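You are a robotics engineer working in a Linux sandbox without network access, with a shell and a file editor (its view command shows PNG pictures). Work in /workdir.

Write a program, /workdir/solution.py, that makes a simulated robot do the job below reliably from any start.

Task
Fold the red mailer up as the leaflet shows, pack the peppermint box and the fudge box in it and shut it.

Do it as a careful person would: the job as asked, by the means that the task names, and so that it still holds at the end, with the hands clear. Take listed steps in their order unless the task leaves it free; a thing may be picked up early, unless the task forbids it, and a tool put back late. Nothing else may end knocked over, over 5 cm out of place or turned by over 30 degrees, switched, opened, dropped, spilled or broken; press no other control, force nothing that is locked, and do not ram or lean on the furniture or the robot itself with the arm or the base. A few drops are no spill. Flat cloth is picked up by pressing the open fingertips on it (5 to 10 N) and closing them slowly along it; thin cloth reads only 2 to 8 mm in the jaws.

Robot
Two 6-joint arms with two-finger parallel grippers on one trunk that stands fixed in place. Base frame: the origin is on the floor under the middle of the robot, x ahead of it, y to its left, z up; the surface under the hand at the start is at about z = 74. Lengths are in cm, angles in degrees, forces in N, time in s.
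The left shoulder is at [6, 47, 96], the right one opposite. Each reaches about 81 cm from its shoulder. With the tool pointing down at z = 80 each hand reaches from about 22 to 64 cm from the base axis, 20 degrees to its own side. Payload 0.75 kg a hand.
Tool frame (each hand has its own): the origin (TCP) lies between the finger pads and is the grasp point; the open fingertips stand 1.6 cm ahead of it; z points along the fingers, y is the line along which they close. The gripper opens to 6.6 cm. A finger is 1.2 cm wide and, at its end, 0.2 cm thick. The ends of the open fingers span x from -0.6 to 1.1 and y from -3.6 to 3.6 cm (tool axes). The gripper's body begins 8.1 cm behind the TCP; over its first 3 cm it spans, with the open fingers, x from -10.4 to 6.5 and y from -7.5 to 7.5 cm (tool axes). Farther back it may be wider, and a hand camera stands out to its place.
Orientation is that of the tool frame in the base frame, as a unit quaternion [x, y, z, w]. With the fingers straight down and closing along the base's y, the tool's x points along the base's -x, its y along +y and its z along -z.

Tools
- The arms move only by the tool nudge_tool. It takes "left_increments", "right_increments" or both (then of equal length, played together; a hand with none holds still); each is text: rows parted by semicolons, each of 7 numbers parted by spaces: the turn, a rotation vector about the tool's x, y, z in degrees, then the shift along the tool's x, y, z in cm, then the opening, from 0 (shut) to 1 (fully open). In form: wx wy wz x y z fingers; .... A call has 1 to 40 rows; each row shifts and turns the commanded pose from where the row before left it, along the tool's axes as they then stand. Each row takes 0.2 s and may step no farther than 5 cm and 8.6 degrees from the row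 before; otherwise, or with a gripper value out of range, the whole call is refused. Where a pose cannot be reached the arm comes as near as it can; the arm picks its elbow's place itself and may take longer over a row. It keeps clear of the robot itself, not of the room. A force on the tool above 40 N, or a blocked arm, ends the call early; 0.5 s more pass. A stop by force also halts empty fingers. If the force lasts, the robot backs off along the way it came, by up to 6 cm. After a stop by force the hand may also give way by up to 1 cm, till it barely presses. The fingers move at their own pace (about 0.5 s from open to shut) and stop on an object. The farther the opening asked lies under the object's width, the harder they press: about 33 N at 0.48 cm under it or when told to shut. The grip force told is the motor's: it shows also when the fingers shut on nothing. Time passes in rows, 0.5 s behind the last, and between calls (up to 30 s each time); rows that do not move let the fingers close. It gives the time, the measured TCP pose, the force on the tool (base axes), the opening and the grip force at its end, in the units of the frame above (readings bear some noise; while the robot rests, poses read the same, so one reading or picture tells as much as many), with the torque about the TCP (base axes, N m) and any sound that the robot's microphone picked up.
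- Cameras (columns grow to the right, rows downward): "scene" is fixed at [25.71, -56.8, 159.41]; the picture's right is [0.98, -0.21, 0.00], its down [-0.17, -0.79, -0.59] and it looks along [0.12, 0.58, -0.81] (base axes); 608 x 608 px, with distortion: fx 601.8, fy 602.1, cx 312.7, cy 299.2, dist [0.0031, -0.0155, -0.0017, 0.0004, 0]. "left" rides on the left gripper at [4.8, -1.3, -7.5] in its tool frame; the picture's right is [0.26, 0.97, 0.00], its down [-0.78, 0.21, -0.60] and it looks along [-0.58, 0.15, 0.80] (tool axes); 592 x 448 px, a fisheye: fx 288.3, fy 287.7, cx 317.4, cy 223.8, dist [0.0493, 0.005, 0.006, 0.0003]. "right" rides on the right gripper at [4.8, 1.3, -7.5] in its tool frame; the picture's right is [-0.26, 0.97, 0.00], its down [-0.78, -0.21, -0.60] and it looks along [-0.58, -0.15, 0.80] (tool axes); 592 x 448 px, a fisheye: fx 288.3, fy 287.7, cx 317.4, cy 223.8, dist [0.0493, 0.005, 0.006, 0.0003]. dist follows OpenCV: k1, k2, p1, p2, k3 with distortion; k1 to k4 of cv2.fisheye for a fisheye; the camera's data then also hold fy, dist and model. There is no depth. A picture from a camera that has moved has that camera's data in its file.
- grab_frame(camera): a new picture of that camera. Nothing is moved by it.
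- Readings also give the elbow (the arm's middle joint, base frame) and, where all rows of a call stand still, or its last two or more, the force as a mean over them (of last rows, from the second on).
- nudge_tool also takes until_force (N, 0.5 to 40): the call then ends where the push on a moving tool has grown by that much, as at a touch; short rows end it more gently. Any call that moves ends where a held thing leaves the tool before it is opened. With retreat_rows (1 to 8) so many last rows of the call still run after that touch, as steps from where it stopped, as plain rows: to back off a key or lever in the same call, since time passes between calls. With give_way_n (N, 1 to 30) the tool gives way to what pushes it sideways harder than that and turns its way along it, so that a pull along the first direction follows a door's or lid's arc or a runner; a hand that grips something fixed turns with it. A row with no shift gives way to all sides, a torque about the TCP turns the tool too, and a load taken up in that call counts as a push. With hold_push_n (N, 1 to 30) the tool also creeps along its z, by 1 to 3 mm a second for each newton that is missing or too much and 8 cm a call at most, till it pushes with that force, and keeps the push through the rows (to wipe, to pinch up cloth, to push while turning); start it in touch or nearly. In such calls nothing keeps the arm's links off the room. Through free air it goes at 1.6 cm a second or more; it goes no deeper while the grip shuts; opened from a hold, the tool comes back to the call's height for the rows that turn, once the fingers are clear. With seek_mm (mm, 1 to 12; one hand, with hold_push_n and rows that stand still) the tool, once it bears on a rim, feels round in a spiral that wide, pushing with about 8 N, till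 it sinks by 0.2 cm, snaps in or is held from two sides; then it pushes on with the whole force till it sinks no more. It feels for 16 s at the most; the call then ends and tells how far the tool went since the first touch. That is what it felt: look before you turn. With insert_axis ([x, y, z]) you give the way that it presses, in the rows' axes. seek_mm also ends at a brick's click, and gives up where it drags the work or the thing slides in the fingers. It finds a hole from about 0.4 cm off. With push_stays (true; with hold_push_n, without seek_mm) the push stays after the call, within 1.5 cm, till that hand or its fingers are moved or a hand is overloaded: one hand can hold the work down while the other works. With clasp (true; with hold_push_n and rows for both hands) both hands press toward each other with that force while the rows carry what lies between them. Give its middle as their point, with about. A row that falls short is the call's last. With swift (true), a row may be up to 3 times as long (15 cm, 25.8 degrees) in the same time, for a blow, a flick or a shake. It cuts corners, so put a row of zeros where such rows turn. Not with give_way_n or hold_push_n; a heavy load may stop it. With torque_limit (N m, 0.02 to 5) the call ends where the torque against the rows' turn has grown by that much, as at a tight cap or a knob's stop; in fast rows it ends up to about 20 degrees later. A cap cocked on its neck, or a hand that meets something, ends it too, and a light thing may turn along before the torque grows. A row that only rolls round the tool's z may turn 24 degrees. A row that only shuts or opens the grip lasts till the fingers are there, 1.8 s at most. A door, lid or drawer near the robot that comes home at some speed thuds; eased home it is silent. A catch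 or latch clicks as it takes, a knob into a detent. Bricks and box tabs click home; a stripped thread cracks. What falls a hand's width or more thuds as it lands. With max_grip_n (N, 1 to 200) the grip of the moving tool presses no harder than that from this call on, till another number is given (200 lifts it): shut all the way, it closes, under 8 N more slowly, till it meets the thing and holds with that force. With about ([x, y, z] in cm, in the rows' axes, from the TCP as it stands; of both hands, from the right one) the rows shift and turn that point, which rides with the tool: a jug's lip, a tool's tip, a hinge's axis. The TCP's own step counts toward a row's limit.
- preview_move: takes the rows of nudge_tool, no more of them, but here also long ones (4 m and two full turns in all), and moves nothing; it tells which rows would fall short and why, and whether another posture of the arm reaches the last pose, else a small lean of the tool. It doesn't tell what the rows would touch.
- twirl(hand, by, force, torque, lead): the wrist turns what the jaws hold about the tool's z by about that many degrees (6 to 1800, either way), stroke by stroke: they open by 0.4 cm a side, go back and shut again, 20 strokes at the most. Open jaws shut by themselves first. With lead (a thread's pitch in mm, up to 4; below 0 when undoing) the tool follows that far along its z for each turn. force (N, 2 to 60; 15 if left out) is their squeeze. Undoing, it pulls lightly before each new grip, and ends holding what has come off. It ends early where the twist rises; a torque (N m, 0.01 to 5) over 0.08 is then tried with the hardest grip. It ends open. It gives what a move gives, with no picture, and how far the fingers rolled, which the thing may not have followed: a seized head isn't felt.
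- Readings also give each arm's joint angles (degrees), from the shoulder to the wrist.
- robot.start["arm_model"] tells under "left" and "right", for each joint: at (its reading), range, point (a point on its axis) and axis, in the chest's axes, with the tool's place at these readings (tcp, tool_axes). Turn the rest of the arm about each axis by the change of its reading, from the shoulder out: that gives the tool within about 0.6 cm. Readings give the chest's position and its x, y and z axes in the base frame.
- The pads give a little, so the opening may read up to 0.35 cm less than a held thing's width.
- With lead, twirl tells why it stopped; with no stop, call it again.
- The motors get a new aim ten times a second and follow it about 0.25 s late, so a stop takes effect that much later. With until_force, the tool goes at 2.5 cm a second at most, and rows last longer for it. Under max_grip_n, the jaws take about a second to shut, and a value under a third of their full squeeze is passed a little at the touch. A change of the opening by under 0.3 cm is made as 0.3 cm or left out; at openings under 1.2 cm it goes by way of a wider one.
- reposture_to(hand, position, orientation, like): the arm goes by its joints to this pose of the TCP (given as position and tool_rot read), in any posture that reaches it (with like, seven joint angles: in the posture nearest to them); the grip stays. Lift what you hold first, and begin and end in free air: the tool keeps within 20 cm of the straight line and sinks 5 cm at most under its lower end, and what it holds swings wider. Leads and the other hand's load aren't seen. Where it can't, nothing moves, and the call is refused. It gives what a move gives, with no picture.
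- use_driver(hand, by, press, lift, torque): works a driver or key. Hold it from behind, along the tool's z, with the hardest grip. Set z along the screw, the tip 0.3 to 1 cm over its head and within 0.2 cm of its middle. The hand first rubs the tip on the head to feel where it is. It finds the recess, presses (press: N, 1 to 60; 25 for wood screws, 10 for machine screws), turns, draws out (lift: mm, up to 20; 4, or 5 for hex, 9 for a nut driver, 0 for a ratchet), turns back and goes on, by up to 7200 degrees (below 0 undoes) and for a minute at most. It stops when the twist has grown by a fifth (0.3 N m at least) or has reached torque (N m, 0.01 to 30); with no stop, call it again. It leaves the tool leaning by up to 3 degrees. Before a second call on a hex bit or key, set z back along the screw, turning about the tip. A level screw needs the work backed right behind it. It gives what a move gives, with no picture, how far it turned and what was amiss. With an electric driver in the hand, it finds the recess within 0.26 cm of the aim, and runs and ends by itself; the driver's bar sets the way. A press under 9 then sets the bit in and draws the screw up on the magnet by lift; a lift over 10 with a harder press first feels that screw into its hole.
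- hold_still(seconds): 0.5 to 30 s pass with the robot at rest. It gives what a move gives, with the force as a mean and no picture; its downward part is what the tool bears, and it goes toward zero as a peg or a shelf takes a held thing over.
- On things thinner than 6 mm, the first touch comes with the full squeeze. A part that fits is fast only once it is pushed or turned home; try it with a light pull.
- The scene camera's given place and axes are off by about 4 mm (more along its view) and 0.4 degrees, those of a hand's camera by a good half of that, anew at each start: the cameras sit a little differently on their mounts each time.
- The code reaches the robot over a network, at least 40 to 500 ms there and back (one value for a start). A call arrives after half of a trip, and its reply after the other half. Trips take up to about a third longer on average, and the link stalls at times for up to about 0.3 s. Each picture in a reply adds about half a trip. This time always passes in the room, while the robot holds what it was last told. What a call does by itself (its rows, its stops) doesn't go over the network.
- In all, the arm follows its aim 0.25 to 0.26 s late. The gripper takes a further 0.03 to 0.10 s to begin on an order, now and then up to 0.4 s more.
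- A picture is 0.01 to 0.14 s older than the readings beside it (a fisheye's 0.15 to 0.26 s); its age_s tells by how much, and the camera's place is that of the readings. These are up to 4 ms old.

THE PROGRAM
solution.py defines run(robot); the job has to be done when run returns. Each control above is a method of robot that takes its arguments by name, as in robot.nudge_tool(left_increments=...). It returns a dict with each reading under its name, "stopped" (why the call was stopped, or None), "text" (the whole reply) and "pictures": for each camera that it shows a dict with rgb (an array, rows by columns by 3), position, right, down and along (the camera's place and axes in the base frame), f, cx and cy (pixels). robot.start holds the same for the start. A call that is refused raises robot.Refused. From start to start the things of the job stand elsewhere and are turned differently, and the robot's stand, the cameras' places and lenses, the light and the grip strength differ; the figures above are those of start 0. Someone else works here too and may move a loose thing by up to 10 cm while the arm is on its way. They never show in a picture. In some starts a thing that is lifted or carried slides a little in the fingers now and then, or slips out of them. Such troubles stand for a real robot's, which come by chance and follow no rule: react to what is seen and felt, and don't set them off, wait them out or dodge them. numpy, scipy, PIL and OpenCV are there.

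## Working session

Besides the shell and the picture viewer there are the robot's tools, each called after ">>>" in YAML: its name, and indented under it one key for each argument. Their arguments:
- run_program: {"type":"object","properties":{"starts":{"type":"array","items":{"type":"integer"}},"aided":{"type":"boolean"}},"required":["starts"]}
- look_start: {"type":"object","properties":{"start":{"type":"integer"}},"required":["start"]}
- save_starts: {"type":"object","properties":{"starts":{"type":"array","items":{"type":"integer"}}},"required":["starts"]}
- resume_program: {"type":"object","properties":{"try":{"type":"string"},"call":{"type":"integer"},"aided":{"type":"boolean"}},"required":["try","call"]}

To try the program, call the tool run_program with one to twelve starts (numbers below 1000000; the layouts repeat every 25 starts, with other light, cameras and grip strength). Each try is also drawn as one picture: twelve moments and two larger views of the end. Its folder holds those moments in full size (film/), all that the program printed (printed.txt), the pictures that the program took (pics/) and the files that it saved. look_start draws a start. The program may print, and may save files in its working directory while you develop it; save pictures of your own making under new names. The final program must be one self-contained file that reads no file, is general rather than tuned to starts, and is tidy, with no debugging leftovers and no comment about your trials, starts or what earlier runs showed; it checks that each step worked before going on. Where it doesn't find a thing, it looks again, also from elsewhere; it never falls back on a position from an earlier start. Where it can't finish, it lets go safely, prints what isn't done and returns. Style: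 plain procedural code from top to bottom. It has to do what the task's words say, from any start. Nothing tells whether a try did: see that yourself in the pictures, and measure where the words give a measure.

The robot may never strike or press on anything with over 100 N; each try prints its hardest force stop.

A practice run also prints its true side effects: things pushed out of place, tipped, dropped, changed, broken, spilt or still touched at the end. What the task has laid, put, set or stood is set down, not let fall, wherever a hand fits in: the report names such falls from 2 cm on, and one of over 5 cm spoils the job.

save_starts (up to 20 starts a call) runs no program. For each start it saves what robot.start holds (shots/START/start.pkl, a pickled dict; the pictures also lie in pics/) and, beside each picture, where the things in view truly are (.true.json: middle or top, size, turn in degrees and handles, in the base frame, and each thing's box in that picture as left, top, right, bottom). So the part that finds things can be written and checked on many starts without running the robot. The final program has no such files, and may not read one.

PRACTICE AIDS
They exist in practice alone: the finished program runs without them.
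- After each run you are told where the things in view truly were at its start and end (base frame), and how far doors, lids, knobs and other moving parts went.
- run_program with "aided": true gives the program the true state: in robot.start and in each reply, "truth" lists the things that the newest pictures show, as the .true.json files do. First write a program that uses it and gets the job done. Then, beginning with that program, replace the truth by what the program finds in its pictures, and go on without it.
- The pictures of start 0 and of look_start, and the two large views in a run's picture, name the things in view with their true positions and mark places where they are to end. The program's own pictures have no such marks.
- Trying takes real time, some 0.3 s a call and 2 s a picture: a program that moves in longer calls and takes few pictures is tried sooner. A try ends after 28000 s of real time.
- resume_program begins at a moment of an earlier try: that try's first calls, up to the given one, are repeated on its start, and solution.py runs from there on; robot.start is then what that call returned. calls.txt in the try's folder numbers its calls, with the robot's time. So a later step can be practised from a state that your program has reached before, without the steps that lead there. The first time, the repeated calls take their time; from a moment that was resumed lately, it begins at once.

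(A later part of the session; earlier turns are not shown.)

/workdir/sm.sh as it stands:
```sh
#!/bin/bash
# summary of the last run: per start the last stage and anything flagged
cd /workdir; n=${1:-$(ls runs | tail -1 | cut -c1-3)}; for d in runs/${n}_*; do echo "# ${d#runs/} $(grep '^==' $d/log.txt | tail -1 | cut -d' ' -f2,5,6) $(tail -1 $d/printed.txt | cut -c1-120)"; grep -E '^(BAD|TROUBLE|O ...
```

>>> run_program:
  starts: [11,8,22,0,13,1,2,4]
  aided: true

```text
start 11: the program ran to its end; ended at 1202 s after 585 calls; force stops 0; side effects: none; picture: runs/065_start11/film.png
truly, at the start (base frame, cm): red mailer middle [36.5, -3.1, 74.1], turned -84.0 degrees; peppermint box middle [37.0, 24.2, 74.8], turned -179.0 degrees; red mailer inside top [36.9, -3.1, 74.3], turned -84.0 degrees; fudge box middle [53.1, -33.5, 74.9], turned 152.0 degrees; red mailer right wall top middle [38.2, -19.5, 74.1], turned to 0.0 degrees (shut 90.0, open 0.0); red mailer right inner wall middle [38.5, -22.9, 74.1], turned to 0.0 degrees (shut 90.0, open 0.0); red mailer right outer wall middle [37.8, -16.0, 74.1], turned to -0.0 degrees (shut 90.0, open 0.0); red mailer right front ear middle [29.1, -15.9, 74.1], turned to -0.0 degrees (shut 90.0, open 0.0); red mailer left outer wall middle [35.2, 9.8, 74.1], turned to -0.0 degrees (shut 90.0, open 0.0); red mailer left wall top middle [34.9, 13.3, 74.1], turned to 0.0 degrees (shut 90.0, open 0.0); red mailer left inner wall middle [34.6, 16.7, 74.1], turned to 0.0 degrees (shut 90.0, open 0.0); red mailer right back ear middle [46.4, -14.2, 74.1], turned to 0.0 degrees (shut 90.0, open 0.0); red mailer left front ear middle [26.7, 8.0, 74.1], turned to -0.0 degrees (shut 90.0, open 0.0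); red mailer left back ear middle [44.0, 9.7, 74.1], turned to 0.0 degrees (shut 90.0, open 0.0); red mailer front wall middle [27.8, -4.0, 74.1], turned to 0.0 degrees (shut 90.0, open 0.0); red mailer back wall middle [45.3, -2.2, 74.1], turned to -0.0 degrees (shut 90.0, open 0.0)
truly, at the end (base frame, cm): red mailer right wall top middle [37.9, -11.3, 80.5], turned to 86.1 degrees (shut 90.0, open 0.0); red mailer right outer wall middle [37.8, -11.6, 77.3], turned to 89.6 degrees (shut 90.0, open 0.0); red mailer right inner wall middle [37.9, -10.9, 77.4], turned to 93.2 degrees (shut 90.0, open 0.0); red mailer left wall top middle [39.4, 7.7, 80.5], turned to 89.0 degrees (shut 90.0, open 0.0); red mailer right lid wing middle [38.1, -10.1, 77.9], turned to 100.1 degrees (shut 90.0, open 0.0); red mailer left outer wall middle [39.4, 8.0, 77.3], turned to 89.6 degrees (shut 90.0, open 0.0); red mailer left inner wall middle [39.4, 7.3, 77.4], turned to 90.4 degrees (shut 90.0, open 0.0); red mailer left lid wing middle [39.4, 6.3, 78.0], turned to 103.1 degrees (shut 90.0, open 0.0); red mailer lid middle [38.7, -1.8, 80.2], turned to 91.5 degrees (shut 90.0, open 0.0); red mailer front wall middle [33.0, -1.3, 77.3], turned to 89.5 degrees (shut 90.0, open 0.0); red mailer tuck flap middle [33.3, -1.4, 77.2], turned to 88.1 degrees (shut 90.0, open 0.0); red mailer back wall middle [44.2, -2.3, 77.3], turned to 90.9 degrees (shut 90.0, open 0.0)
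truly, parts that move: red mailer right wall top turns from 90 (shut) to 0 (open) degrees: 0 at the start, 0 to 94.2 on the way, 86.1 at the end; red mailer right inner wall turns from 90 (shut) to 0 (open) degrees: 0 at the start, 0 to 110.3 on the way, 93.2 at the end; red mailer right outer wall turns from 90 (shut) to 0 (open) degrees: -0 at the start, -0 to 90.6 on the way, 89.6 at the end; red mailer right front ear turns from 90 (shut) to 0 (open) degrees: -0 at the start, -22.2 to 172 on the way, 89.6 at the end; red mailer left outer wall turns from 90 (shut) to 0 (open) degrees: -0 at the start, -0 to 90.6 on the way, 89.6 at the end; red mailer left wall top turns from 90 (shut) to 0 (open) degrees: 0 at the start, 0 to 98.9 on the way, 89 at the end; red mailer left inner wall turns from 90 (shut) to 0 (open) degrees: 0 at the start, 0 to 103.1 on the way, 90.4 at the end; red mailer right back ear turns from 90 (shut) to 0 (open) degrees: 0 at the start, -0.1 to 172 on the way, 89.5 at the end

start 8: the program ran to its end; ended at 1269 s after 565 calls; force stops 0; side effects: none; picture: runs/065_start8/film.png
truly, at the start (base frame, cm): red mailer middle [33.4, -6.8, 74.1], turned -93.0 degrees; peppermint box middle [28.7, 28.8, 74.8], turned -50.0 degrees; red mailer inside top [33.8, -6.8, 74.3], turned -93.0 degrees; fudge box middle [24.2, -44.9, 74.9], turned -22.0 degrees; red mailer left outer wall middle [34.1, 6.2, 74.1], turned to -0.0 degrees (shut 90.0, open 0.0); red mailer left wall top middle [34.3, 9.7, 74.1], turned to 0.0 degrees (shut 90.0, open 0.0); red mailer left inner wall middle [34.5, 13.1, 74.1], turned to 0.0 degrees (shut 90.0, open 0.0); red mailer left back ear middle [42.7, 4.7, 74.1], turned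 to 0.0 degrees (shut 90.0, open 0.0); red mailer left front ear middle [25.4, 5.7, 74.1], turned to -0.0 degrees (shut 90.0, open 0.0); red mailer back wall middle [42.2, -7.3, 74.1], turned to -0.0 degrees (shut 90.0, open 0.0); red mailer front wall middle [24.6, -6.3, 74.1], turned to 0.0 degrees (shut 90.0, open 0.0); red mailer left lid wing middle [51.5, 3.2, 74.1], turned to 0.0 degrees (shut 90.0, open 0.0); red mailer right wall top middle [32.4, -23.2, 74.1], turned to 0.0 degrees (shut 90.0, open 0.0); red mailer right inner wall middle [32.2, -26.6, 74.1], turned to 0.0 degrees (shut 90.0, open 0.0); red mailer right outer wall middle [32.6, -19.7, 74.1], turned to -0.0 degrees (shut 90.0, open 0.0); red mailer right back ear middle [41.4, -19.2, 74.1], turned to 0.0 degrees (shut 90.0, open 0.0)
truly, at the end (base frame, cm): red mailer right wall top middle [38.2, -10.4, 80.5], turned to 84.8 degrees (shut 90.0, open 0.0); red mailer left wall top middle [38.4, 8.7, 80.5], turned to 87.3 degrees (shut 90.0, open 0.0); red mailer right outer wall middle [38.2, -10.7, 77.3], turned to 89.6 degrees (shut 90.0, open 0.0); red mailer left outer wall middle [38.4, 9.0, 77.3], turned to 89.6 degrees (shut 90.0, open 0.0); red mailer right inner wall middle [38.2, -10.0, 77.4], turned to 94.5 degrees (shut 90.0, open 0.0); red mailer left inner wall middle [38.4, 8.3, 77.4], turned to 92.0 degrees (shut 90.0, open 0.0); red mailer left lid wing middle [38.5, 7.3, 78.0], turned to 103.2 degrees (shut 90.0, open 0.0); red mailer lid middle [38.4, -0.8, 80.2], turned to 91.5 degrees (shut 90.0, open 0.0); red mailer front wall middle [32.6, -0.8, 77.3], turned to 89.5 degrees (shut 90.0, open 0.0); red mailer tuck flap middle [33.0, -0.8, 77.2], turned to 88.1 degrees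 (shut 90.0, open 0.0)
truly, parts that move: red mailer left outer wall turns from 90 (shut) to 0 (open) degrees: -0 at the start, -0.1 to 90.6 on the way, 89.6 at the end; red mailer left wall top turns from 90 (shut) to 0 (open) degrees: 0 at the start, 0 to 99 on the way, 87.3 at the end; red mailer left inner wall turns from 90 (shut) to 0 (open) degrees: 0 at the start, 0 to 99.4 on the way, 92 at the end; red mailer left back ear turns from 90 (shut) to 0 (open) degrees: 0 at the start, -0.1 to 172 on the way, 89.5 at the end; red mailer left front ear turns from 90 (shut) to 0 (open) degrees: -0 at the start, -16.4 to 172 on the way, 89.5 at the end; red mailer back wall turns from 90 (shut) to 0 (open) degrees: -0 at the start, -0 to 90.9 on the way, 90.9 at the end; red mailer front wall turns from 90 (shut) to 0 (open) degrees: 0 at the start, 0 to 143.8 on the way, 89.5 at the end; red mailer left lid wing turns from 90 (shut) to 0 (open) degrees: 0 at the start, 0 to 172 on the way, 103.2 at the end

start 22: the program ran to its end; ended at 1397 s after 595 calls; force stops 0; side effects: none; picture: runs/065_start22/film.png
truly, at the start (base frame, cm): red mailer middle [37.0, 1.9, 74.1], turned -124.0 degrees; peppermint box middle [44.7, 35.5, 74.8], turned 37.0 degrees; red mailer inside top [37.4, 1.7, 74.3], turned -124.0 degrees; fudge box middle [35.9, -36.9, 74.9], turned -146.0 degrees; red mailer left front ear middle [36.5, 16.7, 74.1], turned to -0.0 degrees (shut 90.0, open 0.0); red mailer left wall top middle [46.2, 15.6, 74.1], turned to 0.0 degrees (shut 90.0, open 0.0); red mailer left outer wall middle [44.3, 12.7, 74.1], turned to -0.0 degrees (shut 90.0, open 0.0); red mailer left inner wall middle [48.2, 18.4, 74.1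], turned to 0.0 degrees (shut 90.0, open 0.0); red mailer front wall middle [29.8, 6.8, 74.1], turned to 0.0 degrees (shut 90.0, open 0.0); red mailer right wall top middle [27.8, -11.8, 74.1], turned to 0.0 degrees (shut 90.0, open 0.0); red mailer right back ear middle [37.5, -12.9, 74.1], turned to 0.0 degrees (shut 90.0, open 0.0); red mailer right inner wall middle [25.9, -14.6, 74.1], turned to 0.0 degrees (shut 90.0, open 0.0); red mailer right outer wall middle [29.8, -8.9, 74.1], turned to -0.0 degrees (shut 90.0, open 0.0); red mailer left back ear middle [50.9, 7.0, 74.1], turned to 0.0 degrees (shut 90.0, open 0.0); red mailer right lid wing middle [45.4, -17.0, 74.1], turned to 0.0 degrees (shut 90.0, open 0.0); red mailer right front ear middle [23.1, -3.2, 74.1], turned to -0.0 degrees (shut 90.0, open 0.0)
truly, at the end (base frame, cm): red mailer right wall top middle [39.5, -10.4, 80.5], turned to 84.5 degrees (shut 90.0, open 0.0); red mailer right outer wall middle [39.5, -10.8, 77.3], turned to 89.6 degrees (shut 90.0, open 0.0); red mailer left wall top middle [40.6, 8.6, 80.5], turned to 84.6 degrees (shut 90.0, open 0.0); red mailer right inner wall middle [39.5, -10.1, 77.4], turned to 94.9 degrees (shut 90.0, open 0.0); red mailer left outer wall middle [40.7, 8.9, 77.3], turned to 89.6 degrees (shut 90.0, open 0.0); red mailer left inner wall middle [40.6, 8.2, 77.4], turned to 94.7 degrees (shut 90.0, open 0.0); red mailer left lid wing middle [40.7, 7.2, 78.0], turned to 103.1 degrees (shut 90.0, open 0.0); red mailer lid middle [40.1, -0.9, 80.2], turned to 91.5 degrees (shut 90.0, open 0.0); red mailer front wall middle [34.4, -0.6, 77.3], turned to 89.5 degrees (shut 90.0, open 0.0); red mailer tuck flap middle [34.7, -0.6, 77.2], turned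 to 88.1 degrees (shut 90.0, open 0.0); red mailer back wall middle [45.7, -1.3, 77.3], turned to 90.9 degrees (shut 90.0, open 0.0)
truly, parts that move: red mailer left front ear turns from 90 (shut) to 0 (open) degrees: -0 at the start, -21 to 172 on the way, 89.5 at the end; red mailer left wall top turns from 90 (shut) to 0 (open) degrees: 0 at the start, 0 to 98.9 on the way, 84.6 at the end; red mailer left outer wall turns from 90 (shut) to 0 (open) degrees: -0 at the start, -0 to 90.7 on the way, 89.6 at the end; red mailer left inner wall turns from 90 (shut) to 0 (open) degrees: 0 at the start, 0 to 109.2 on the way, 94.7 at the end; red mailer front wall turns from 90 (shut) to 0 (open) degrees: 0 at the start, 0 to 145.5 on the way, 89.5 at the end; red mailer right wall top turns from 90 (shut) to 0 (open) degrees: 0 at the start, 0 to 91.6 on the way, 84.5 at the end; red mailer right back ear turns from 90 (shut) to 0 (open) degrees: 0 at the start, -0.1 to 172 on the way, 89.5 at the end; red mailer right inner wall turns from 90 (shut) to 0 (open) degrees: 0 at the start, 0 to 109.7 on the way, 94.9 at the end

start 0: the program ran to its end; ended at 1245 s after 582 calls; force stops 0; side effects: none; picture: runs/065_start0/film.png
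truly, at the start (base frame, cm): red mailer middle [31.7, -3.4, 74.1], turned -98.0 degrees; peppermint box middle [57.1, 24.1, 74.8], turned 10.0 degrees; red mailer inside top [32.1, -3.4, 74.3], turned -98.0 degrees; fudge box middle [39.4, -33.9, 74.9], turned 30.0 degrees; red mailer right outer wall middle [29.8, -16.2, 74.1], turned to -0.0 degrees (shut 90.0, open 0.0); red mailer right wall top middle [29.3, -19.7, 74.1], turned to 0.0 degrees (shut 90.0, open 0.0); red mailer right back ear middle [38.5, -16.5, 74.1], turned to 0.0 degrees (shut 90.0, open 0.0); red mailer right inner wall middle [28.8, -23.1, 74.1], turned to 0.0 degrees (shut 90.0, open 0.0); red mailer right front ear middle [21.4, -14.0, 74.1], turned to -0.0 degrees (shut 90.0, open 0.0); red mailer back wall middle [40.4, -4.6, 74.1], turned to -0.0 degrees (shut 90.0, open 0.0); red mailer left front ear middle [24.8, 9.7, 74.1], turned to -0.0 degrees (shut 90.0, open 0.0); red mailer left outer wall middle [33.5, 9.5, 74.1], turned to -0.0 degrees (shut 90.0, open 0.0); red mailer front wall middle [23.0, -2.1, 74.1], turned to 0.0 degrees (shut 90.0, open 0.0); red mailer right lid wing middle [47.4, -16.8, 74.1], turned to 0.0 degrees (shut 90.0, open 0.0); red mailer left wall top middle [34.0, 12.9, 74.1], turned to 0.0 degrees (shut 90.0, open 0.0); red mailer left inner wall middle [34.5, 16.3, 74.1], turned to 0.0 degrees (shut 90.0, open 0.0)
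truly, at the end (base frame, cm): red mailer right wall top middle [37.5, -9.9, 80.5], turned to 89.6 degrees (shut 90.0, open 0.0); red mailer left wall top middle [37.8, 9.1, 80.5], turned to 85.8 degrees (shut 90.0, open 0.0); red mailer right outer wall middle [37.5, -10.3, 77.3], turned to 89.6 degrees (shut 90.0, open 0.0); red mailer left outer wall middle [37.8, 9.4, 77.3], turned to 89.6 degrees (shut 90.0, open 0.0); red mailer right inner wall middle [37.5, -9.6, 77.4], turned to 89.8 degrees (shut 90.0, open 0.0); red mailer left inner wall middle [37.8, 8.7, 77.4], turned to 93.5 degrees (shut 90.0, open 0.0); red mailer right lid wing middle [37.7, -8.7, 77.9], turned to 100.5 degrees (shut 90.0, open 0.0); red mailer left lid wing middle [37.9, 7.7, 78.0], turned to 103.2 degrees (shut 90.0, open 0.0); red mailer lid middle [37.7, -0.4, 80.2], turned to 91.5 degrees (shut 90.0, open 0.0); red mailer front wall middle [32.0, -0.3, 77.3], turned to 89.5 degrees (shut 90.0, open 0.0); red mailer tuck flap middle [32.3, -0.4, 77.2], turned to 88.1 degrees (shut 90.0, open 0.0); red mailer back wall middle [43.3, -0.5, 77.3], turned to 90.9 degrees (shut 90.0, open 0.0)
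truly, parts that move: red mailer right outer wall turns from 90 (shut) to 0 (open) degrees: -0 at the start, -0 to 90.6 on the way, 89.6 at the end; red mailer right wall top turns from 90 (shut) to 0 (open) degrees: 0 at the start, 0 to 93 on the way, 89.6 at the end; red mailer right back ear turns from 90 (shut) to 0 (open) degrees: 0 at the start, -0.1 to 172 on the way, 89.5 at the end; red mailer right inner wall turns from 90 (shut) to 0 (open) degrees: 0 at the start, 0 to 109.7 on the way, 89.8 at the end; red mailer right front ear turns from 90 (shut) to 0 (open) degrees: -0 at the start, -16.1 to 172 on the way, 89.6 at the end; red mailer back wall turns from 90 (shut) to 0 (open) degrees: -0 at the start, -0 to 91.2 on the way, 90.9 at the end; red mailer left front ear turns from 90 (shut) to 0 (open) degrees: -0 at the start, -16.1 to 172 on the way, 89.5 at the end; red mailer left outer wall turns from 90 (shut) to 0 (open) degrees: -0 at the start, -0 to 90.5 on the way, 89.6 at the end

start 13: the program ran to its end; ended at 1116 s after 575 calls; force stops 0; side effects: none; picture: runs/065_start13/film.png
truly, at the start (base frame, cm): red mailer middle [30.1, 7.6, 74.1], turned -51.0 degrees; peppermint box middle [34.8, 46.8, 74.8], turned -135.0 degrees; red mailer inside top [30.4, 7.9, 74.3], turned -51.0 degrees; fudge box middle [29.4, -29.9, 74.9], turned -11.0 degrees; red mailer left lid wing middle [36.8, 27.2, 74.1], turned to 0.0 degrees (shut 90.0, open 0.0); red mailer left back ear middle [29.4, 22.4, 74.1], turned to 0.0 degrees (shut 90.0, open 0.0); red mailer lid middle [43.7, 18.6, 74.1], turned to -0.0 degrees (shut 90.0, open 0.0); red mailer tuck flap middle [50.2, 23.7, 74.1], turned to -0.0 degrees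 (shut 90.0, open 0.0); red mailer back wall middle [37.0, 13.2, 74.1], turned to -0.0 degrees (shut 90.0, open 0.0); red mailer left outer wall middle [22.0, 17.8, 74.1], turned to -0.0 degrees (shut 90.0, open 0.0); red mailer right front ear middle [30.9, -7.1, 74.1], turned to -0.0 degrees (shut 90.0, open 0.0); red mailer left wall top middle [19.8, 20.5, 74.1], turned to 0.0 degrees (shut 90.0, open 0.0); red mailer front wall middle [23.3, 2.1, 74.1], turned to 0.0 degrees (shut 90.0, open 0.0); red mailer left inner wall middle [17.6, 23.2, 74.1], turned to 0.0 degrees (shut 90.0, open 0.0); red mailer right outer wall middle [38.3, -2.5, 74.1], turned to -0.0 degrees (shut 90.0, open 0.0); red mailer right wall top middle [40.4, -5.2, 74.1], turned to 0.0 degrees (shut 90.0, open 0.0)
truly, at the end (base frame, cm): red mailer right wall top middle [35.7, -10.8, 80.5], turned to 86.4 degrees (shut 90.0, open 0.0); red mailer left wall top middle [36.6, 8.2, 80.5], turned to 89.8 degrees (shut 90.0, open 0.0); red mailer right outer wall middle [35.7, -11.2, 77.3], turned to 89.6 degrees (shut 90.0, open 0.0); red mailer right inner wall middle [35.7, -10.4, 77.4], turned to 92.9 degrees (shut 90.0, open 0.0); red mailer right lid wing middle [35.9, -9.6, 77.9], turned to 99.5 degrees (shut 90.0, open 0.0); red mailer left outer wall middle [36.6, 8.5, 77.3], turned to 89.6 degrees (shut 90.0, open 0.0); red mailer left inner wall middle [36.6, 7.8, 77.4], turned to 89.5 degrees (shut 90.0, open 0.0); red mailer left lid wing middle [36.7, 6.8, 78.0], turned to 103.0 degrees (shut 90.0, open 0.0); red mailer lid middle [36.2, -1.3, 80.2], turned to 91.5 degrees (shut 90.0, open 0.0); red mailer front wall middle [30.5, -1.0, 77.3], turned to 89.4 degrees (shut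 90.0, open 0.0); red mailer tuck flap middle [30.8, -1.1, 77.2], turned to 88.1 degrees (shut 90.0, open 0.0); red mailer back wall middle [41.7, -1.6, 77.3], turned to 90.9 degrees (shut 90.0, open 0.0)
truly, parts that move: red mailer left lid wing turns from 90 (shut) to 0 (open) degrees: 0 at the start, 0 to 172 on the way, 103 at the end; red mailer left back ear turns from 90 (shut) to 0 (open) degrees: 0 at the start, -0.1 to 172 on the way, 89.5 at the end; red mailer lid turns from 90 (shut) to 0 (open) degrees: -0 at the start, -5.8 to 91.5 on the way, 91.5 at the end; red mailer tuck flap turns from 90 (shut) to 0 (open) degrees: -0 at the start, -1.8 to 125 on the way, 88.1 at the end; red mailer back wall turns from 90 (shut) to 0 (open) degrees: -0 at the start, -0.1 to 91.2 on the way, 90.9 at the end; red mailer left outer wall turns from 90 (shut) to 0 (open) degrees: -0 at the start, -0 to 90.6 on the way, 89.6 at the end; red mailer right front ear turns from 90 (shut) to 0 (open) degrees: -0 at the start, -21.6 to 172 on the way, 89.5 at the end; red mailer left wall top turns from 90 (shut) to 0 (open) degrees: 0 at the start, 0 to 98.8 on the way, 89.8 at the end

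start 1: the program ran to its end; ended at 1350 s after 646 calls; force stops 0; side effects: none; picture: runs/065_start1/film.png
truly, at the start (base frame, cm): red mailer middle [30.8, -4.9, 74.1], turned -108.0 degrees; peppermint box middle [52.7, 33.0, 74.8], turned 54.0 degrees; red mailer inside top [31.2, -5.0, 74.3], turned -108.0 degrees; fudge box middle [49.6, -28.3, 74.9], turned -165.0 degrees; red mailer left wall top middle [36.0, 10.8, 74.1], turned to 0.0 degrees (shut 90.0, open 0.0); red mailer left outer wall middle [34.9, 7.5, 74.1], turned to -0.0 degrees (shut 90.0, open 0.0); red mailer left inner wall middle [37.0, 14.1, 74.1], turned to 0.0 degrees (shut 90.0, open 0.0); red mailer left front ear middle [26.3, 9.2, 74.1], turned to -0.0 degrees (shut 90.0, open 0.0); red mailer left back ear middle [42.8, 3.8, 74.1], turned to 0.0 degrees (shut 90.0, open 0.0); red mailer right back ear middle [35.4, -19.0, 74.1], turned to 0.0 degrees (shut 90.0, open 0.0); red mailer right outer wall middle [26.8, -17.2, 74.1], turned to -0.0 degrees (shut 90.0, open 0.0); red mailer right wall top middle [25.7, -20.5, 74.1], turned to 0.0 degrees (shut 90.0, open 0.0); red mailer right inner wall middle [24.7, -23.8, 74.1], turned to 0.0 degrees (shut 90.0, open 0.0); red mailer back wall middle [39.2, -7.6, 74.1], turned to -0.0 degrees (shut 90.0, open 0.0); red mailer front wall middle [22.5, -2.2, 74.1], turned to 0.0 degrees (shut 90.0, open 0.0); red mailer right front ear middle [18.9, -13.6, 74.1], turned to -0.0 degrees (shut 90.0, open 0.0)
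truly, at the end (base frame, cm): red mailer right wall top middle [37.7, -9.1, 80.5], turned to 81.5 degrees (shut 90.0, open 0.0); red mailer left wall top middle [37.6, 10.0, 80.5], turned to 87.6 degrees (shut 90.0, open 0.0); red mailer right outer wall middle [37.7, -9.4, 77.3], turned to 89.6 degrees (shut 90.0, open 0.0); red mailer left outer wall middle [37.6, 10.3, 77.3], turned to 89.6 degrees (shut 90.0, open 0.0); red mailer right inner wall middle [37.7, -8.7, 77.5], turned to 97.8 degrees (shut 90.0, open 0.0); red mailer left inner wall middle [37.6, 9.6, 77.4], turned to 91.7 degrees (shut 90.0, open 0.0); red mailer right lid wing middle [37.8, -7.8, 77.9], turned to 100.7 degrees (shut 90.0, open 0.0); red mailer left lid wing middle [37.7, 8.6, 78.0], turned to 103.1 degrees (shut 90.0, open 0.0); red mailer lid middle [37.7, 0.5, 80.2], turned to 91.5 degrees (shut 90.0, open 0.0); red mailer front wall middle [32.0, 0.4, 77.3], turned to 89.4 degrees (shut 90.0, open 0.0); red mailer tuck flap middle [32.3, 0.4, 77.2], turned to 88.1 degrees (shut 90.0, open 0.0); red mailer back wall middle [43.2, 0.5, 77.3], turned to 90.9 degrees (shut 90.0, open 0.0)
truly, parts that move: red mailer left wall top turns from 90 (shut) to 0 (open) degrees: 0 at the start, 0 to 98.5 on the way, 87.6 at the end; red mailer left outer wall turns from 90 (shut) to 0 (open) degrees: -0 at the start, -0 to 90.7 on the way, 89.6 at the end; red mailer left inner wall turns from 90 (shut) to 0 (open) degrees: 0 at the start, 0 to 109.3 on the way, 91.7 at the end; red mailer left front ear turns from 90 (shut) to 0 (open) degrees: -0 at the start, -14.9 to 172 on the way, 89.6 at the end; red mailer left back ear turns from 90 (shut) to 0 (open) degrees: 0 at the start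, 0 to 172 on the way, 89.7 at the end; red mailer right back ear turns from 90 (shut) to 0 (open) degrees: 0 at the start, -0.1 to 172 on the way, 89.5 at the end; red mailer right outer wall turns from 90 (shut) to 0 (open) degrees: -0 at the start, -0 to 90.9 on the way, 89.6 at the end; red mailer right wall top turns from 90 (shut) to 0 (open) degrees: 0 at the start, 0 to 85 on the way, 81.5 at the end

start 2: the program ran to its end; ended at 481 s after 244 calls; force stops 0; side effects: none; picture: runs/065_start2/film.png
truly, at the start (base frame, cm): red mailer middle [32.2, -0.3, 74.1], turned -82.0 degrees; peppermint box middle [49.8, 35.8, 74.8], turned 2.0 degrees; red mailer inside top [32.6, -0.2, 74.3], turned -82.0 degrees; fudge box middle [32.8, -33.4, 74.9], turned -76.0 degrees; red mailer right inner wall middle [35.1, -20.0, 74.1], turned to 0.0 degrees (shut 90.0, open 0.0); red mailer right wall top middle [34.6, -16.6, 74.1], turned to 0.0 degrees (shut 90.0, open 0.0); red mailer right outer wall middle [34.1, -13.1, 74.1], turned to -0.0 degrees (shut 90.0, open 0.0); red mailer right back ear middle [42.5, -10.9, 74.1], turned to 0.0 degrees (shut 90.0, open 0.0); red mailer right front ear middle [25.4, -13.4, 74.1], turned to -0.0 degrees (shut 90.0, open 0.0); red mailer left back ear middle [39.1, 12.9, 74.1], turned to 0.0 degrees (shut 90.0, open 0.0); red mailer left inner wall middle [29.3, 19.4, 74.1], turned to 0.0 degrees (shut 90.0, open 0.0); red mailer left wall top middle [29.8, 16.1, 74.1], turned to 0.0 degrees (shut 90.0, open 0.0); red mailer left outer wall middle [30.3, 12.6, 74.1], turned to -0.0 degrees (shut 90.0, open 0.0); red mailer right lid wing middle [51.1, -8.6, 74.1], turned to 0.0 degrees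 (shut 90.0, open 0.0); red mailer left lid wing middle [47.9, 13.2, 74.1], turned to 0.0 degrees (shut 90.0, open 0.0); red mailer back wall middle [40.9, 1.0, 74.1], turned to -0.0 degrees (shut 90.0, open 0.0)
truly, at the end (base frame, cm): red mailer middle [35.9, 2.4, 75.4], turned -84.0 degrees; peppermint box middle [49.8, 35.8, 74.8], turned 2.0 degrees; red mailer inside top [36.3, 2.5, 75.5], turned -84.0 degrees; fudge box middle [48.8, -42.3, 74.9], turned -81.0 degrees; red mailer left inner wall middle [33.7, 22.2, 75.4], turned to -0.0 degrees (shut 90.0, open 0.0); red mailer left wall top middle [34.1, 18.8, 75.4], turned to -0.0 degrees (shut 90.0, open 0.0); red mailer left front ear middle [29.0, 13.7, 79.7], turned to -13.2 degrees (shut 90.0, open 0.0); red mailer left outer wall middle [34.5, 15.4, 75.4], turned to 0.1 degrees (shut 90.0, open 0.0); red mailer right inner wall middle [38.1, -17.4, 75.4], turned to -0.0 degrees (shut 90.0, open 0.0); red mailer right wall top middle [37.7, -14.0, 75.4], turned to 0.0 degrees (shut 90.0, open 0.0); red mailer left back ear middle [43.3, 12.4, 76.7], turned to 99.5 degrees (shut 90.0, open 0.0); red mailer right outer wall middle [37.3, -10.5, 75.4], turned to 0.1 degrees (shut 90.0, open 0.0); red mailer right front ear middle [34.2, -6.7, 79.2], turned to 103.6 degrees (shut 90.0, open 0.0); red mailer front wall middle [30.9, 1.9, 79.7], turned to 86.6 degrees (shut 90.0, open 0.0); red mailer left lid wing middle [51.9, 15.3, 74.2], turned to 0.1 degrees (shut 90.0, open 0.0); red mailer right back ear middle [45.4, -6.1, 76.7], turned to 89.9 degrees (shut 90.0, open 0.0)
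truly, parts that move: red mailer right inner wall turns from 90 (shut) to 0 (open) degrees: 0 at the start, 0 to 0 on the way, -0 at the end; red mailer right wall top turns from 90 (shut) to 0 (open) degrees: 0 at the start, 0 to 0 on the way, 0 at the end; red mailer right outer wall turns from 90 (shut) to 0 (open) degrees: -0 at the start, -0 to 0.8 on the way, 0.1 at the end; red mailer right back ear turns from 90 (shut) to 0 (open) degrees: 0 at the start, -0.1 to 172 on the way, 89.9 at the end; red mailer right front ear turns from 90 (shut) to 0 (open) degrees: -0 at the start, -27.5 to 172 on the way, 103.6 at the end; red mailer left back ear turns from 90 (shut) to 0 (open) degrees: 0 at the start, 0 to 172 on the way, 99.5 at the end; red mailer left inner wall turns from 90 (shut) to 0 (open) degrees: 0 at the start, 0 to 0 on the way, -0 at the end; red mailer left wall top turns from 90 (shut) to 0 (open) degrees: 0 at the start, 0 to 0 on the way, -0 at the end
Hindered: a place is out of reach of the left hand.
Hindered: the left arm cannot take the posture needed.
Hindered: the left arm cannot take the posture needed.
Hindered: a place is out of reach of the left hand.

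start 4: the program ran to its end; ended at 1139 s after 575 calls; force stops 0; side effects: none; picture: runs/065_start4/film.png
truly, at the start (base frame, cm): red mailer middle [31.0, -7.3, 74.1], turned -60.0 degrees; peppermint box middle [33.6, 28.5, 74.8], turned 134.0 degrees; red mailer inside top [31.3, -7.1, 74.3], turned -60.0 degrees; fudge box middle [25.6, -47.7, 74.9], turned -54.0 degrees; red mailer left back ear middle [32.4, 7.5, 74.1], turned to 0.0 degrees (shut 90.0, open 0.0); red mailer left lid wing middle [40.5, 11.1, 74.1], turned to 0.0 degrees (shut 90.0, open 0.0); red mailer right inner wall middle [41.1, -24.4, 74.1], turned to 0.0 degrees (shut 90.0, open 0.0); red mailer right wall top middle [39.3, -21.5, 74.1], turned to 0.0 degrees (shut 90.0, open 0.0); red mailer back wall middle [38.6, -2.8, 74.1], turned to -0.0 degrees (shut 90.0, open 0.0); red mailer right front ear middle [29.6, -22.0, 74.1], turned to -0.0 degrees (shut 90.0, open 0.0); red mailer left outer wall middle [24.4, 3.9, 74.1], turned to -0.0 degrees (shut 90.0, open 0.0); red mailer right outer wall middle [37.6, -18.5, 74.1], turned to -0.0 degrees (shut 90.0, open 0.0); red mailer lid middle [46.0, 1.6, 74.1], turned to -0.0 degrees (shut 90.0, open 0.0); red mailer left wall top middle [22.6, 6.9, 74.1], turned to 0.0 degrees (shut 90.0, open 0.0); red mailer left inner wall middle [20.9, 9.9, 74.1], turned to 0.0 degrees (shut 90.0, open 0.0); red mailer right back ear middle [44.5, -13.2, 74.1], turned to 0.0 degrees (shut 90.0, open 0.0)
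truly, at the end (base frame, cm): red mailer right wall top middle [37.2, -10.7, 80.5], turned to 86.7 degrees (shut 90.0, open 0.0); red mailer right outer wall middle [37.2, -11.1, 77.3], turned to 89.6 degrees (shut 90.0, open 0.0); red mailer left wall top middle [38.1, 8.3, 80.5], turned to 87.2 degrees (shut 90.0, open 0.0); red mailer right inner wall middle [37.2, -10.4, 77.4], turned to 92.6 degrees (shut 90.0, open 0.0); red mailer right lid wing middle [37.4, -9.5, 77.9], turned to 99.6 degrees (shut 90.0, open 0.0); red mailer left outer wall middle [38.1, 8.6, 77.3], turned to 89.6 degrees (shut 90.0, open 0.0); red mailer left inner wall middle [38.1, 7.9, 77.4], turned to 92.2 degrees (shut 90.0, open 0.0); red mailer lid middle [37.7, -1.2, 80.2], turned to 91.5 degrees (shut 90.0, open 0.0); red mailer front wall middle [32.0, -1.0, 77.3], turned to 89.5 degrees (shut 90.0, open 0.0); red mailer tuck flap middle [32.3, -1.0, 77.2], turned to 88.1 degrees (shut 90.0, open 0.0); red mailer back wall middle [43.3, -1.5, 77.3], turned to 90.9 degrees (shut 90.0, open 0.0)
truly, parts that move: red mailer left back ear turns from 90 (shut) to 0 (open) degrees: 0 at the start, 0 to 172 on the way, 89.5 at the end; red mailer left lid wing turns from 90 (shut) to 0 (open) degrees: 0 at the start, 0 to 172 on the way, 103.1 at the end; red mailer right inner wall turns from 90 (shut) to 0 (open) degrees: 0 at the start, 0 to 109.8 on the way, 92.6 at the end; red mailer right wall top turns from 90 (shut) to 0 (open) degrees: 0 at the start, 0 to 95 on the way, 86.7 at the end; red mailer back wall turns from 90 (shut) to 0 (open) degrees: -0 at the start, -0.1 to 91.2 on the way, 90.9 at the end; red mailer right front ear turns from 90 (shut) to 0 (open) degrees: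 -0 at the start, -17.3 to 172 on the way, 89.5 at the end; red mailer left outer wall turns from 90 (shut) to 0 (open) degrees: -0 at the start, -0 to 90.6 on the way, 89.6 at the end; red mailer right outer wall turns from 90 (shut) to 0 (open) degrees: -0 at the start, -0 to 90.6 on the way, 89.6 at the end
```

```bash
cd /workdir; ./sm.sh 065 30 | grep -v '^posture' | cut -c1-110; for s in 11 8 22 0 13 1 2 4; do echo "## $s"; grep -E '^(held|== front|== back)' runs/065_start$s/log.txt | sed -E 's/(lbe|rbe|lw|lt|lo|li)=-?[0-9]+ //g; s/\|r [^|]*//' | cut -c1-130 | head -4; done;  awk '/== ear2 done/{f=1} f' runs/065_start2/log.txt | cut -c1-190
```

```text
# 065_start0 shut 581, t=1239 
ODD 247 {'stopped in row 1 (right hand)': 'LEFT'}
ODD 248 {'stopped in row 1 (right hand)': 'LEFT'}
# 065_start1 shut 645, t=1344 
# 065_start11 shut 584, t=1196 
ODD 54 {'stopped in row 6 (left hand)': 'LEFT'}
# 065_start13 shut 574, t=1110 
ODD 58 {'stopped in row 4 (right hand)': 'LEFT'}
RETRY grasp
# 065_start2 front 210, t=426 Hindered: a place is out of reach of the left hand.
RETRY grasp
RETRY pinch a place is out of reach of the left hand
RETRY back ear
RETRY pinch the left arm cannot take the posture needed
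RETRY back ear
RETRY pinch the left arm cannot take the posture needed
RETRY back ear
TROUBLE back the left back ear cannot be taken
RETRY back_off a place is out of reach of the left hand
# 065_start22 shut 594, t=1391 
ODD 274 {'stopped in row 1 (right hand)': 'LEFT'}
# 065_start4 shut 574, t=1133 
# 065_start8 shut 564, t=1263 
## 11
held M(1.4,-0.7,0.1,y-1,t0) B=9 F=146 lfe=-22 rfe=-22 |l -1.7,1.0,2.2 e0.2,-0.1,-0.0 f13 w0.18 
== front done, call 225, t=458 M(0.6,-0.6,0.1,y-1,t0) B=21 F=87 lfe=-10 rfe=-10 |l -5.5,0.9,3.8 e0.1,-0.1,-0.0 f12 w0.18 
== back done, call 254, t=509 M(0.3,-0.4,0.1,y-1,t0) B=89 F=84 lfe=-10 rfe=104 |l 3.0,9.7,3.4 e-0.1,0.1,0.3 f7 w0.18 
## 8
held M(-0.0,0.5,0.1,y-2,t0) B=15 F=143 lfe=-16 rfe=-16 |l -2.5,2.0,2.2 e0.0,0.1,0.0 f4 w0.19 
== front done, call 207, t=474 M(-0.7,0.0,0.2,y0,t0) B=20 F=87 lfe=-6 rfe=-6 |l -6.0,1.3,3.6 e-0.1,0.1,0.0 f10 w0.19 
== back done, call 236, t=529 M(-0.5,-0.3,0.1,y-1,t0) B=89 F=84 lfe=-6 rfe=104 |l 3.1,9.6,3.5 e0.1,-0.0,0.4 f10 w0.19 
## 22
held M(0.4,-0.5,0.1,y-1,t0) B=11 F=146 lfe=-21 rfe=-21 |l -2.0,1.1,2.1 e0.2,-0.2,-0.1 f14 w0.18 
== front done, call 217, t=510 M(-0.5,-0.4,0.1,y0,t0) B=18 F=87 lfe=-9 rfe=-9 |l -5.8,0.9,3.5 e-0.0,-0.1,-0.0 f15 w0.18 
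== back done, call 246, t=568 M(-0.2,-0.1,0.2,y-1,t0) B=88 F=84 lfe=-9 rfe=104 |l 3.2,9.6,3.6 e0.1,0.0,0.5 f5 w0.18 
## 0
held M(-0.2,0.3,0.1,y-1,t0) B=16 F=143 lfe=-16 rfe=-16 |l -2.3,1.7,2.5 e-0.0,0.1,0.0 f4 w0.19 
== front done, call 191, t=422 M(-0.7,0.0,0.1,y0,t0) B=22 F=87 lfe=-5 rfe=-5 |l -5.9,1.3,3.8 e-0.1,0.1,0.0 f11 w0.18 
== back done, call 220, t=475 M(-0.5,-0.3,0.1,y-0,t0) B=89 F=84 lfe=-5 rfe=104 |l 3.5,9.5,3.4 e0.1,0.0,0.4 f12 w0.18 
## 13
held M(0.9,-0.4,0.1,y-1,t0) B=6 F=146 lfe=-22 rfe=-22 |l -1.8,1.1,2.0 e0.2,-0.1,-0.1 f14 w0.18 
== front done, call 218, t=431 M(-0.2,-0.4,0.1,y0,t0) B=16 F=87 lfe=-10 rfe=-10 |l -5.4,0.8,3.4 e0.1,-0.1,0.0 f11 w0.18 
== back done, call 247, t=479 M(-0.8,-0.2,0.2,y-1,t0) B=88 F=85 lfe=-10 rfe=104 |l 3.0,9.6,3.5 e-0.0,-0.0,0.5 f7 w0.18 
## 1
held M(1.2,1.0,0.1,y-2,t0) B=7 F=144 lfe=-15 rfe=-15 |l -1.9,1.4,2.0 e0.2,0.0,-0.2 f10 w0.22 
== front done, call 218, t=479 M(-0.4,1.4,0.5,y-2,t2) B=18 F=87 lfe=-2 rfe=-2 ro=2 |l -6.0,1.3,3.9 e-0.0,-0.1,0.1 f11 w0.19 
== back done, call 247, t=532 M(-0.2,0.7,0.2,y0,t0) B=88 F=82 lfe=-1 rfe=104 |l 3.1,9.7,3.6 e-0.2,0.1,0.5 f5 w0.19 
## 2
held M(0.9,-0.7,0.1,y-1,t0) B=2 F=148 lfe=-28 rfe=-28 |l -1.9,0.9,2.0 e0.2,-0.1,-0.1 f14 w0.18 
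== front done, call 210, t=426 M(0.7,-0.8,0.1,y0,t0) B=13 F=88 lfe=-13 rfe=-13 |l -5.2,0.8,3.7 e0.2,-0.1,0.0 f14 w0.18 
## 4
held M(1.5,-0.9,0.2,y0,t0) B=5 F=144 lfe=-17 rfe=-17 |l -1.5,0.6,2.2 e0.1,-0.2,-0.3 f6 w0.21 
== front done, call 218, t=436 M(0.0,-0.5,0.5,y0,t2) B=16 F=88 lfe=-6 rfe=-6 ro=2 |l -5.5,0.7,4.0 e0.1,-0.1,0.0 f12 w0.18 
== back done, call 247, t=486 M(-0.2,-0.1,0.1,y-1,t0) B=87 F=85 lfe=-6 rfe=104 |l 3.7,9.6,3.9 e0.1,-0.2,0.8 f23 w0.18 
== ear2 done, call 161, t=276 M(0.3,-0.4,0.2,y-0,t0) lbe=100 rbe=100 |l 4.9,12.9,14.0 e0.1,0.1,-0.0 f14 |r 4.9,-13.0,14.2 e0.2,0.1,0.2 f6 
pinched M(0.4,-0.5,0.2,y-0,t0) lbe=100 rbe=91 |l -4.2,2.9,0.3 e0.1,-0.0,-0.1 f17 |r 8.7,-9.6,2.8 e-0.0,-0.1,-0.0 f5 w0.18 
raised M(0.4,-0.6,0.2,y-0,t0) B=85 F=1 lbe=100 rbe=91 |l -4.1,2.8,0.3 e0.1,-0.1,-0.0 f14 |r 3.5,-9.6,3.5 e0.3,-0.1,0.0 f7 w0.18 
tipped 46 M(2.3,-0.3,4.4,y-0,t44) B=42 F=1 L=3 lbe=100 rbe=90 |l -10.6,1.3,14.7 e0.1,-0.1,-0.2 f5 |r 9.1,-9.5,3.0 e0.3,0.0,0.2 f26 w0.18 
pinched M(2.2,-0.3,4.2,y-0,t42) B=40 F=14 L=2 rbe=90 |l -4.2,1.3,10.9 e0.6,-0.1,-0.1 f17 w0.26 |r 9.1,-9.5,3.0 e0.3,0.0,0.2 f20 w0.18 
carried M(0.5,-0.2,0.5,y0,t4) B=42 F=87 lbe=100 rbe=90 |l -5.3,1.6,4.4 e0.2,0.2,-0.1 f9 w0.20 |r 4.9,-35.4,12.0 e0.1,0.1,0.3 f14 
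carried M(0.7,-0.5,0.2,y-1,t0) B=7 F=142 lbe=100 lfe=-9 rbe=90 rfe=-9 |l -2.3,1.1,2.4 e0.3,-0.3,0.5 f28 w0.27 |r 4.9,-35.5,12.2 e0.1,-0.0,0.4 f8 
held M(0.9,-0.7,0.1,y-1,t0) B=2 F=148 lbe=100 lfe=-28 rbe=90 rfe=-28 |l -1.9,0.9,2.0 e0.2,-0.1,-0.1 f14 w0.18 |r 5.0,-35.5,12.5 e0.2,-0.0,0.8 f3 
carried M(0.3,-0.4,0.2,y-1,t0) B=12 F=88 lbe=100 lfe=-13 rbe=90 rfe=-13 |l -5.5,1.4,3.7 e0.3,0.0,0.0 f19 w0.18 |r -1.2,-31.7,12.5 e0.2,-0.0,0.8 f4 
== front done, call 210, t=426 M(0.7,-0.8,0.1,y0,t0) B=13 F=88 lbe=100 lfe=-13 rbe=90 rfe=-13 |l -5.2,0.8,3.7 e0.2,-0.1,0.0 f14 w0.18 |r -1.1,-31.7,12.6 e0.3,-0.0,0.9 f3 
fit 0.89 [36.5  1.8 10.2] M(0.3,-0.5,y-0) F=89/88 B=17/13 lfe=0/-13 rfe=0/-13
swept M(0.5,-0.3,0.1,y1,t0) B=13 F=88 lbe=100 lfe=-13 rbe=90 rfe=138 |l -5.4,1.1,3.7 e0.4,-0.2,-0.0 f8 w0.20 |r -4.9,-6.8,2.9 e0.5,-0.3,-0.1 f13 
clamped M(0.5,-0.3,0.1,y1,t0) B=13 F=88 lbe=100 lfe=-13 rbe=90 rfe=172 |l -5.4,1.1,3.7 e0.4,-0.2,-0.0 f9 w0.18 |r -5.1,-6.7,2.7 e0.4,-0.2,-0.3 f10 w0.65 
fit 0.93 [36.5  2.  12.4] M(0.2,-0.5,y-0) F=89/89 B=12/13
RETRY pinch a place is out of reach of the left hand
RETRY back ear
fit 0.92 [36.4  1.9 12.7] M(0.2,-0.5,y-1) F=89/89 B=13/13
posture [ 31.  72.  23.  29. 111.  48.]
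RETRY pinch the left arm cannot take the posture needed
RETRY back ear
fit 0.92 [36.4  1.9 12.8] M(0.2,-0.5,y-1) F=89/90 B=13/13
posture [ 31.  71.  25.  29. 110.  48.]
RETRY pinch the left arm cannot take the posture needed
RETRY back ear
TROUBLE back the left back ear cannot be taken
at trouble M(0.2,-0.5,0.1,y-1,t0) B=13 F=90 lbe=100 lfe=-13 rbe=90 rfe=172 |l 12.3,9.2,19.6 e0.1,-0.2,0.7 f31 |r -5.5,-6.7,2.7 e0.2,-0.2,-0.3 f2 w0.62 
RETRY back_off a place is out of reach of the left hand
```

```bash
cd /workdir && grep -E '^(upright|rolled|drawn|pinched g|stroked|released|seen)' runs/064_start11/log.txt | sed -E 's/(lbe|lfe|lw|lt|lo|li)=-?[0-9]+ //g; s/\|l [^|]*//' | cut -c1-150 | sed -n 10,34p
```

```text
released M(0.2,-0.5,0.2,y1,t0) B=88 rbe=90 rfe=88 ri=71 ro=52 rt=36 |r 0.1,-9.0,8.9 e-0.2,0.3,-0.1 f9 
seen (52, 36, 72) M(0.2,-0.4,0.1,y-1,t0) B=88 F=82 ri=71 rt=36 |r -6.4,-12.6,16.3 e-0.0,0.1,0.3 f15 
upright M(0.2,-0.3,0.1,y-1,t0) B=87 rbe=90 rfe=88 ri=71 ro=84 rt=36 |r 1.0,-8.1,6.4 e0.1,-0.3,-0.2 f16 
rolled M(0.1,-0.3,0.1,y-1,t0) B=87 F=83 rbe=90 rfe=89 ri=104 ro=89 rt=53 |r 0.2,-8.5,1.7 e0.2,0.1,0.2 f8 
drawn M(0.3,-0.2,0.1,y-1,t0) B=87 F=83 rbe=90 rfe=90 ri=118 ro=90 rt=60 |r 0.4,-9.2,1.3 e0.4,-0.0,0.1 f18 
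pinched g19 M(0.3,-0.3,0.2,y-1,t0) B=87 F=83 rbe=90 rfe=90 ri=119 ro=90 rt=61 |r 0.3,-9.4,1.2 e0.3,0.1,0.0 f11 w0.84 
stroked 0 M(0.2,-0.3,0.1,y-1,t0) B=87 F=83 rbe=90 rfe=90 ri=118 ro=90 rt=62 |r 0.3,-9.4,1.2 e0.0,-0.0,-0.0 f20 w0.84 
stroked 0 M(0.2,-0.3,0.1,y-1,t0) B=87 F=83 rbe=90 rfe=90 ri=117 ro=90 rt=63 |r 0.3,-9.5,1.2 e-0.0,-0.0,-0.0 f20 w0.84 
stroked 0 M(0.2,-0.3,0.1,y-1,t0) B=87 F=83 rbe=90 rfe=90 ri=115 ro=90 rt=65 |r 0.3,-9.5,1.2 e-0.0,-0.0,-0.0 f24 w0.84 
stroked 0 M(0.2,-0.3,0.1,y-1,t0) B=87 F=83 rbe=90 rfe=90 ri=112 ro=90 rt=68 |r 0.3,-9.5,1.1 e-0.0,0.0,-0.1 f26 w0.84 
released M(0.5,-0.6,0.2,y1,t0) B=87 rbe=89 rfe=88 ri=71 ro=52 rt=36 |r 0.5,-9.5,8.7 e0.2,-0.0,-0.3 f9 
seen (52, 36, 72) M(0.2,-0.3,0.1,y-1,t0) B=87 F=83 ri=71 rt=36 |r -6.5,-12.8,16.0 e0.2,-0.3,0.0 f14 
upright M(0.2,-0.3,0.1,y-1,t0) B=87 rbe=89 rfe=88 ri=70 ro=84 rt=36 |r 1.1,-8.1,6.6 e0.2,-0.3,0.1 f17 
rolled M(0.1,-0.3,0.1,y-2,t0) B=87 F=83 rbe=89 rfe=89 ri=103 ro=88 rt=53 |r 0.2,-8.5,1.9 e0.2,0.1,0.4 f8 
drawn M(0.4,-0.1,0.1,y-1,t0) B=87 F=83 rbe=90 rfe=90 ri=117 ro=90 rt=61 |r 0.4,-9.1,1.5 e0.4,0.1,0.3 f17 
pinched g8 M(0.3,-0.3,0.2,y-2,t0) B=86 F=83 rbe=90 rfe=90 ri=118 ro=90 rt=61 |r 0.2,-9.4,1.5 e0.2,0.1,0.3 f16 w0.88 
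stroked 0 M(0.3,-0.3,0.1,y-2,t0) B=86 F=83 rbe=90 rfe=90 ri=117 ro=90 rt=63 |r 0.2,-9.4,1.4 e0.0,-0.0,-0.1 f13 w0.88 
stroked 0 M(0.2,-0.2,0.1,y-2,t0) B=86 F=83 rbe=90 rfe=90 ri=115 ro=90 rt=65 |r 0.2,-9.4,1.1 e-0.0,0.0,-0.3 f18 w0.89 
stroked 0 M(0.2,-0.2,0.1,y-2,t0) B=86 F=83 rbe=90 rfe=90 ri=113 ro=90 rt=67 |r 0.0,-9.4,0.5 e-0.1,-0.0,-0.6 f15 w0.89 
released M(0.5,-0.5,0.1,y0,t0) B=86 rbe=90 rfe=88 ri=71 ro=52 rt=36 |r 0.3,-9.3,9.0 e0.0,0.1,-0.0 f9 
seen (52, 36, 72) M(0.2,-0.4,0.1,y-2,t0) B=86 F=83 ri=71 rt=36 |r -6.7,-12.8,16.1 e0.0,-0.2,0.1 f15 
upright M(0.2,-0.4,0.1,y-1,t0) B=86 rbe=90 rfe=88 ri=71 ro=82 rt=36 |r 0.9,-8.2,6.3 e-0.0,-0.4,-0.2 f17 
rolled M(0.2,-0.4,0.1,y-2,t0) B=86 F=83 rbe=90 rfe=89 ri=104 ro=89 rt=53 |r 0.1,-8.5,1.4 e0.1,0.2,-0.1 f8 
drawn M(0.3,-0.2,0.2,y-2,t0) B=86 F=83 rbe=90 rfe=90 ri=116 ro=90 rt=59 |r 0.1,-9.1,1.1 e0.1,0.1,-0.1 f15 
pinched g8 M(0.3,-0.2,0.2,y-2,t0) B=86 F=83 rbe=90 rfe=90 ri=119 ro=90 rt=60 |r 0.1,-9.3,1.1 e0.1,0.2,-0.1 f14 w0.88 
```

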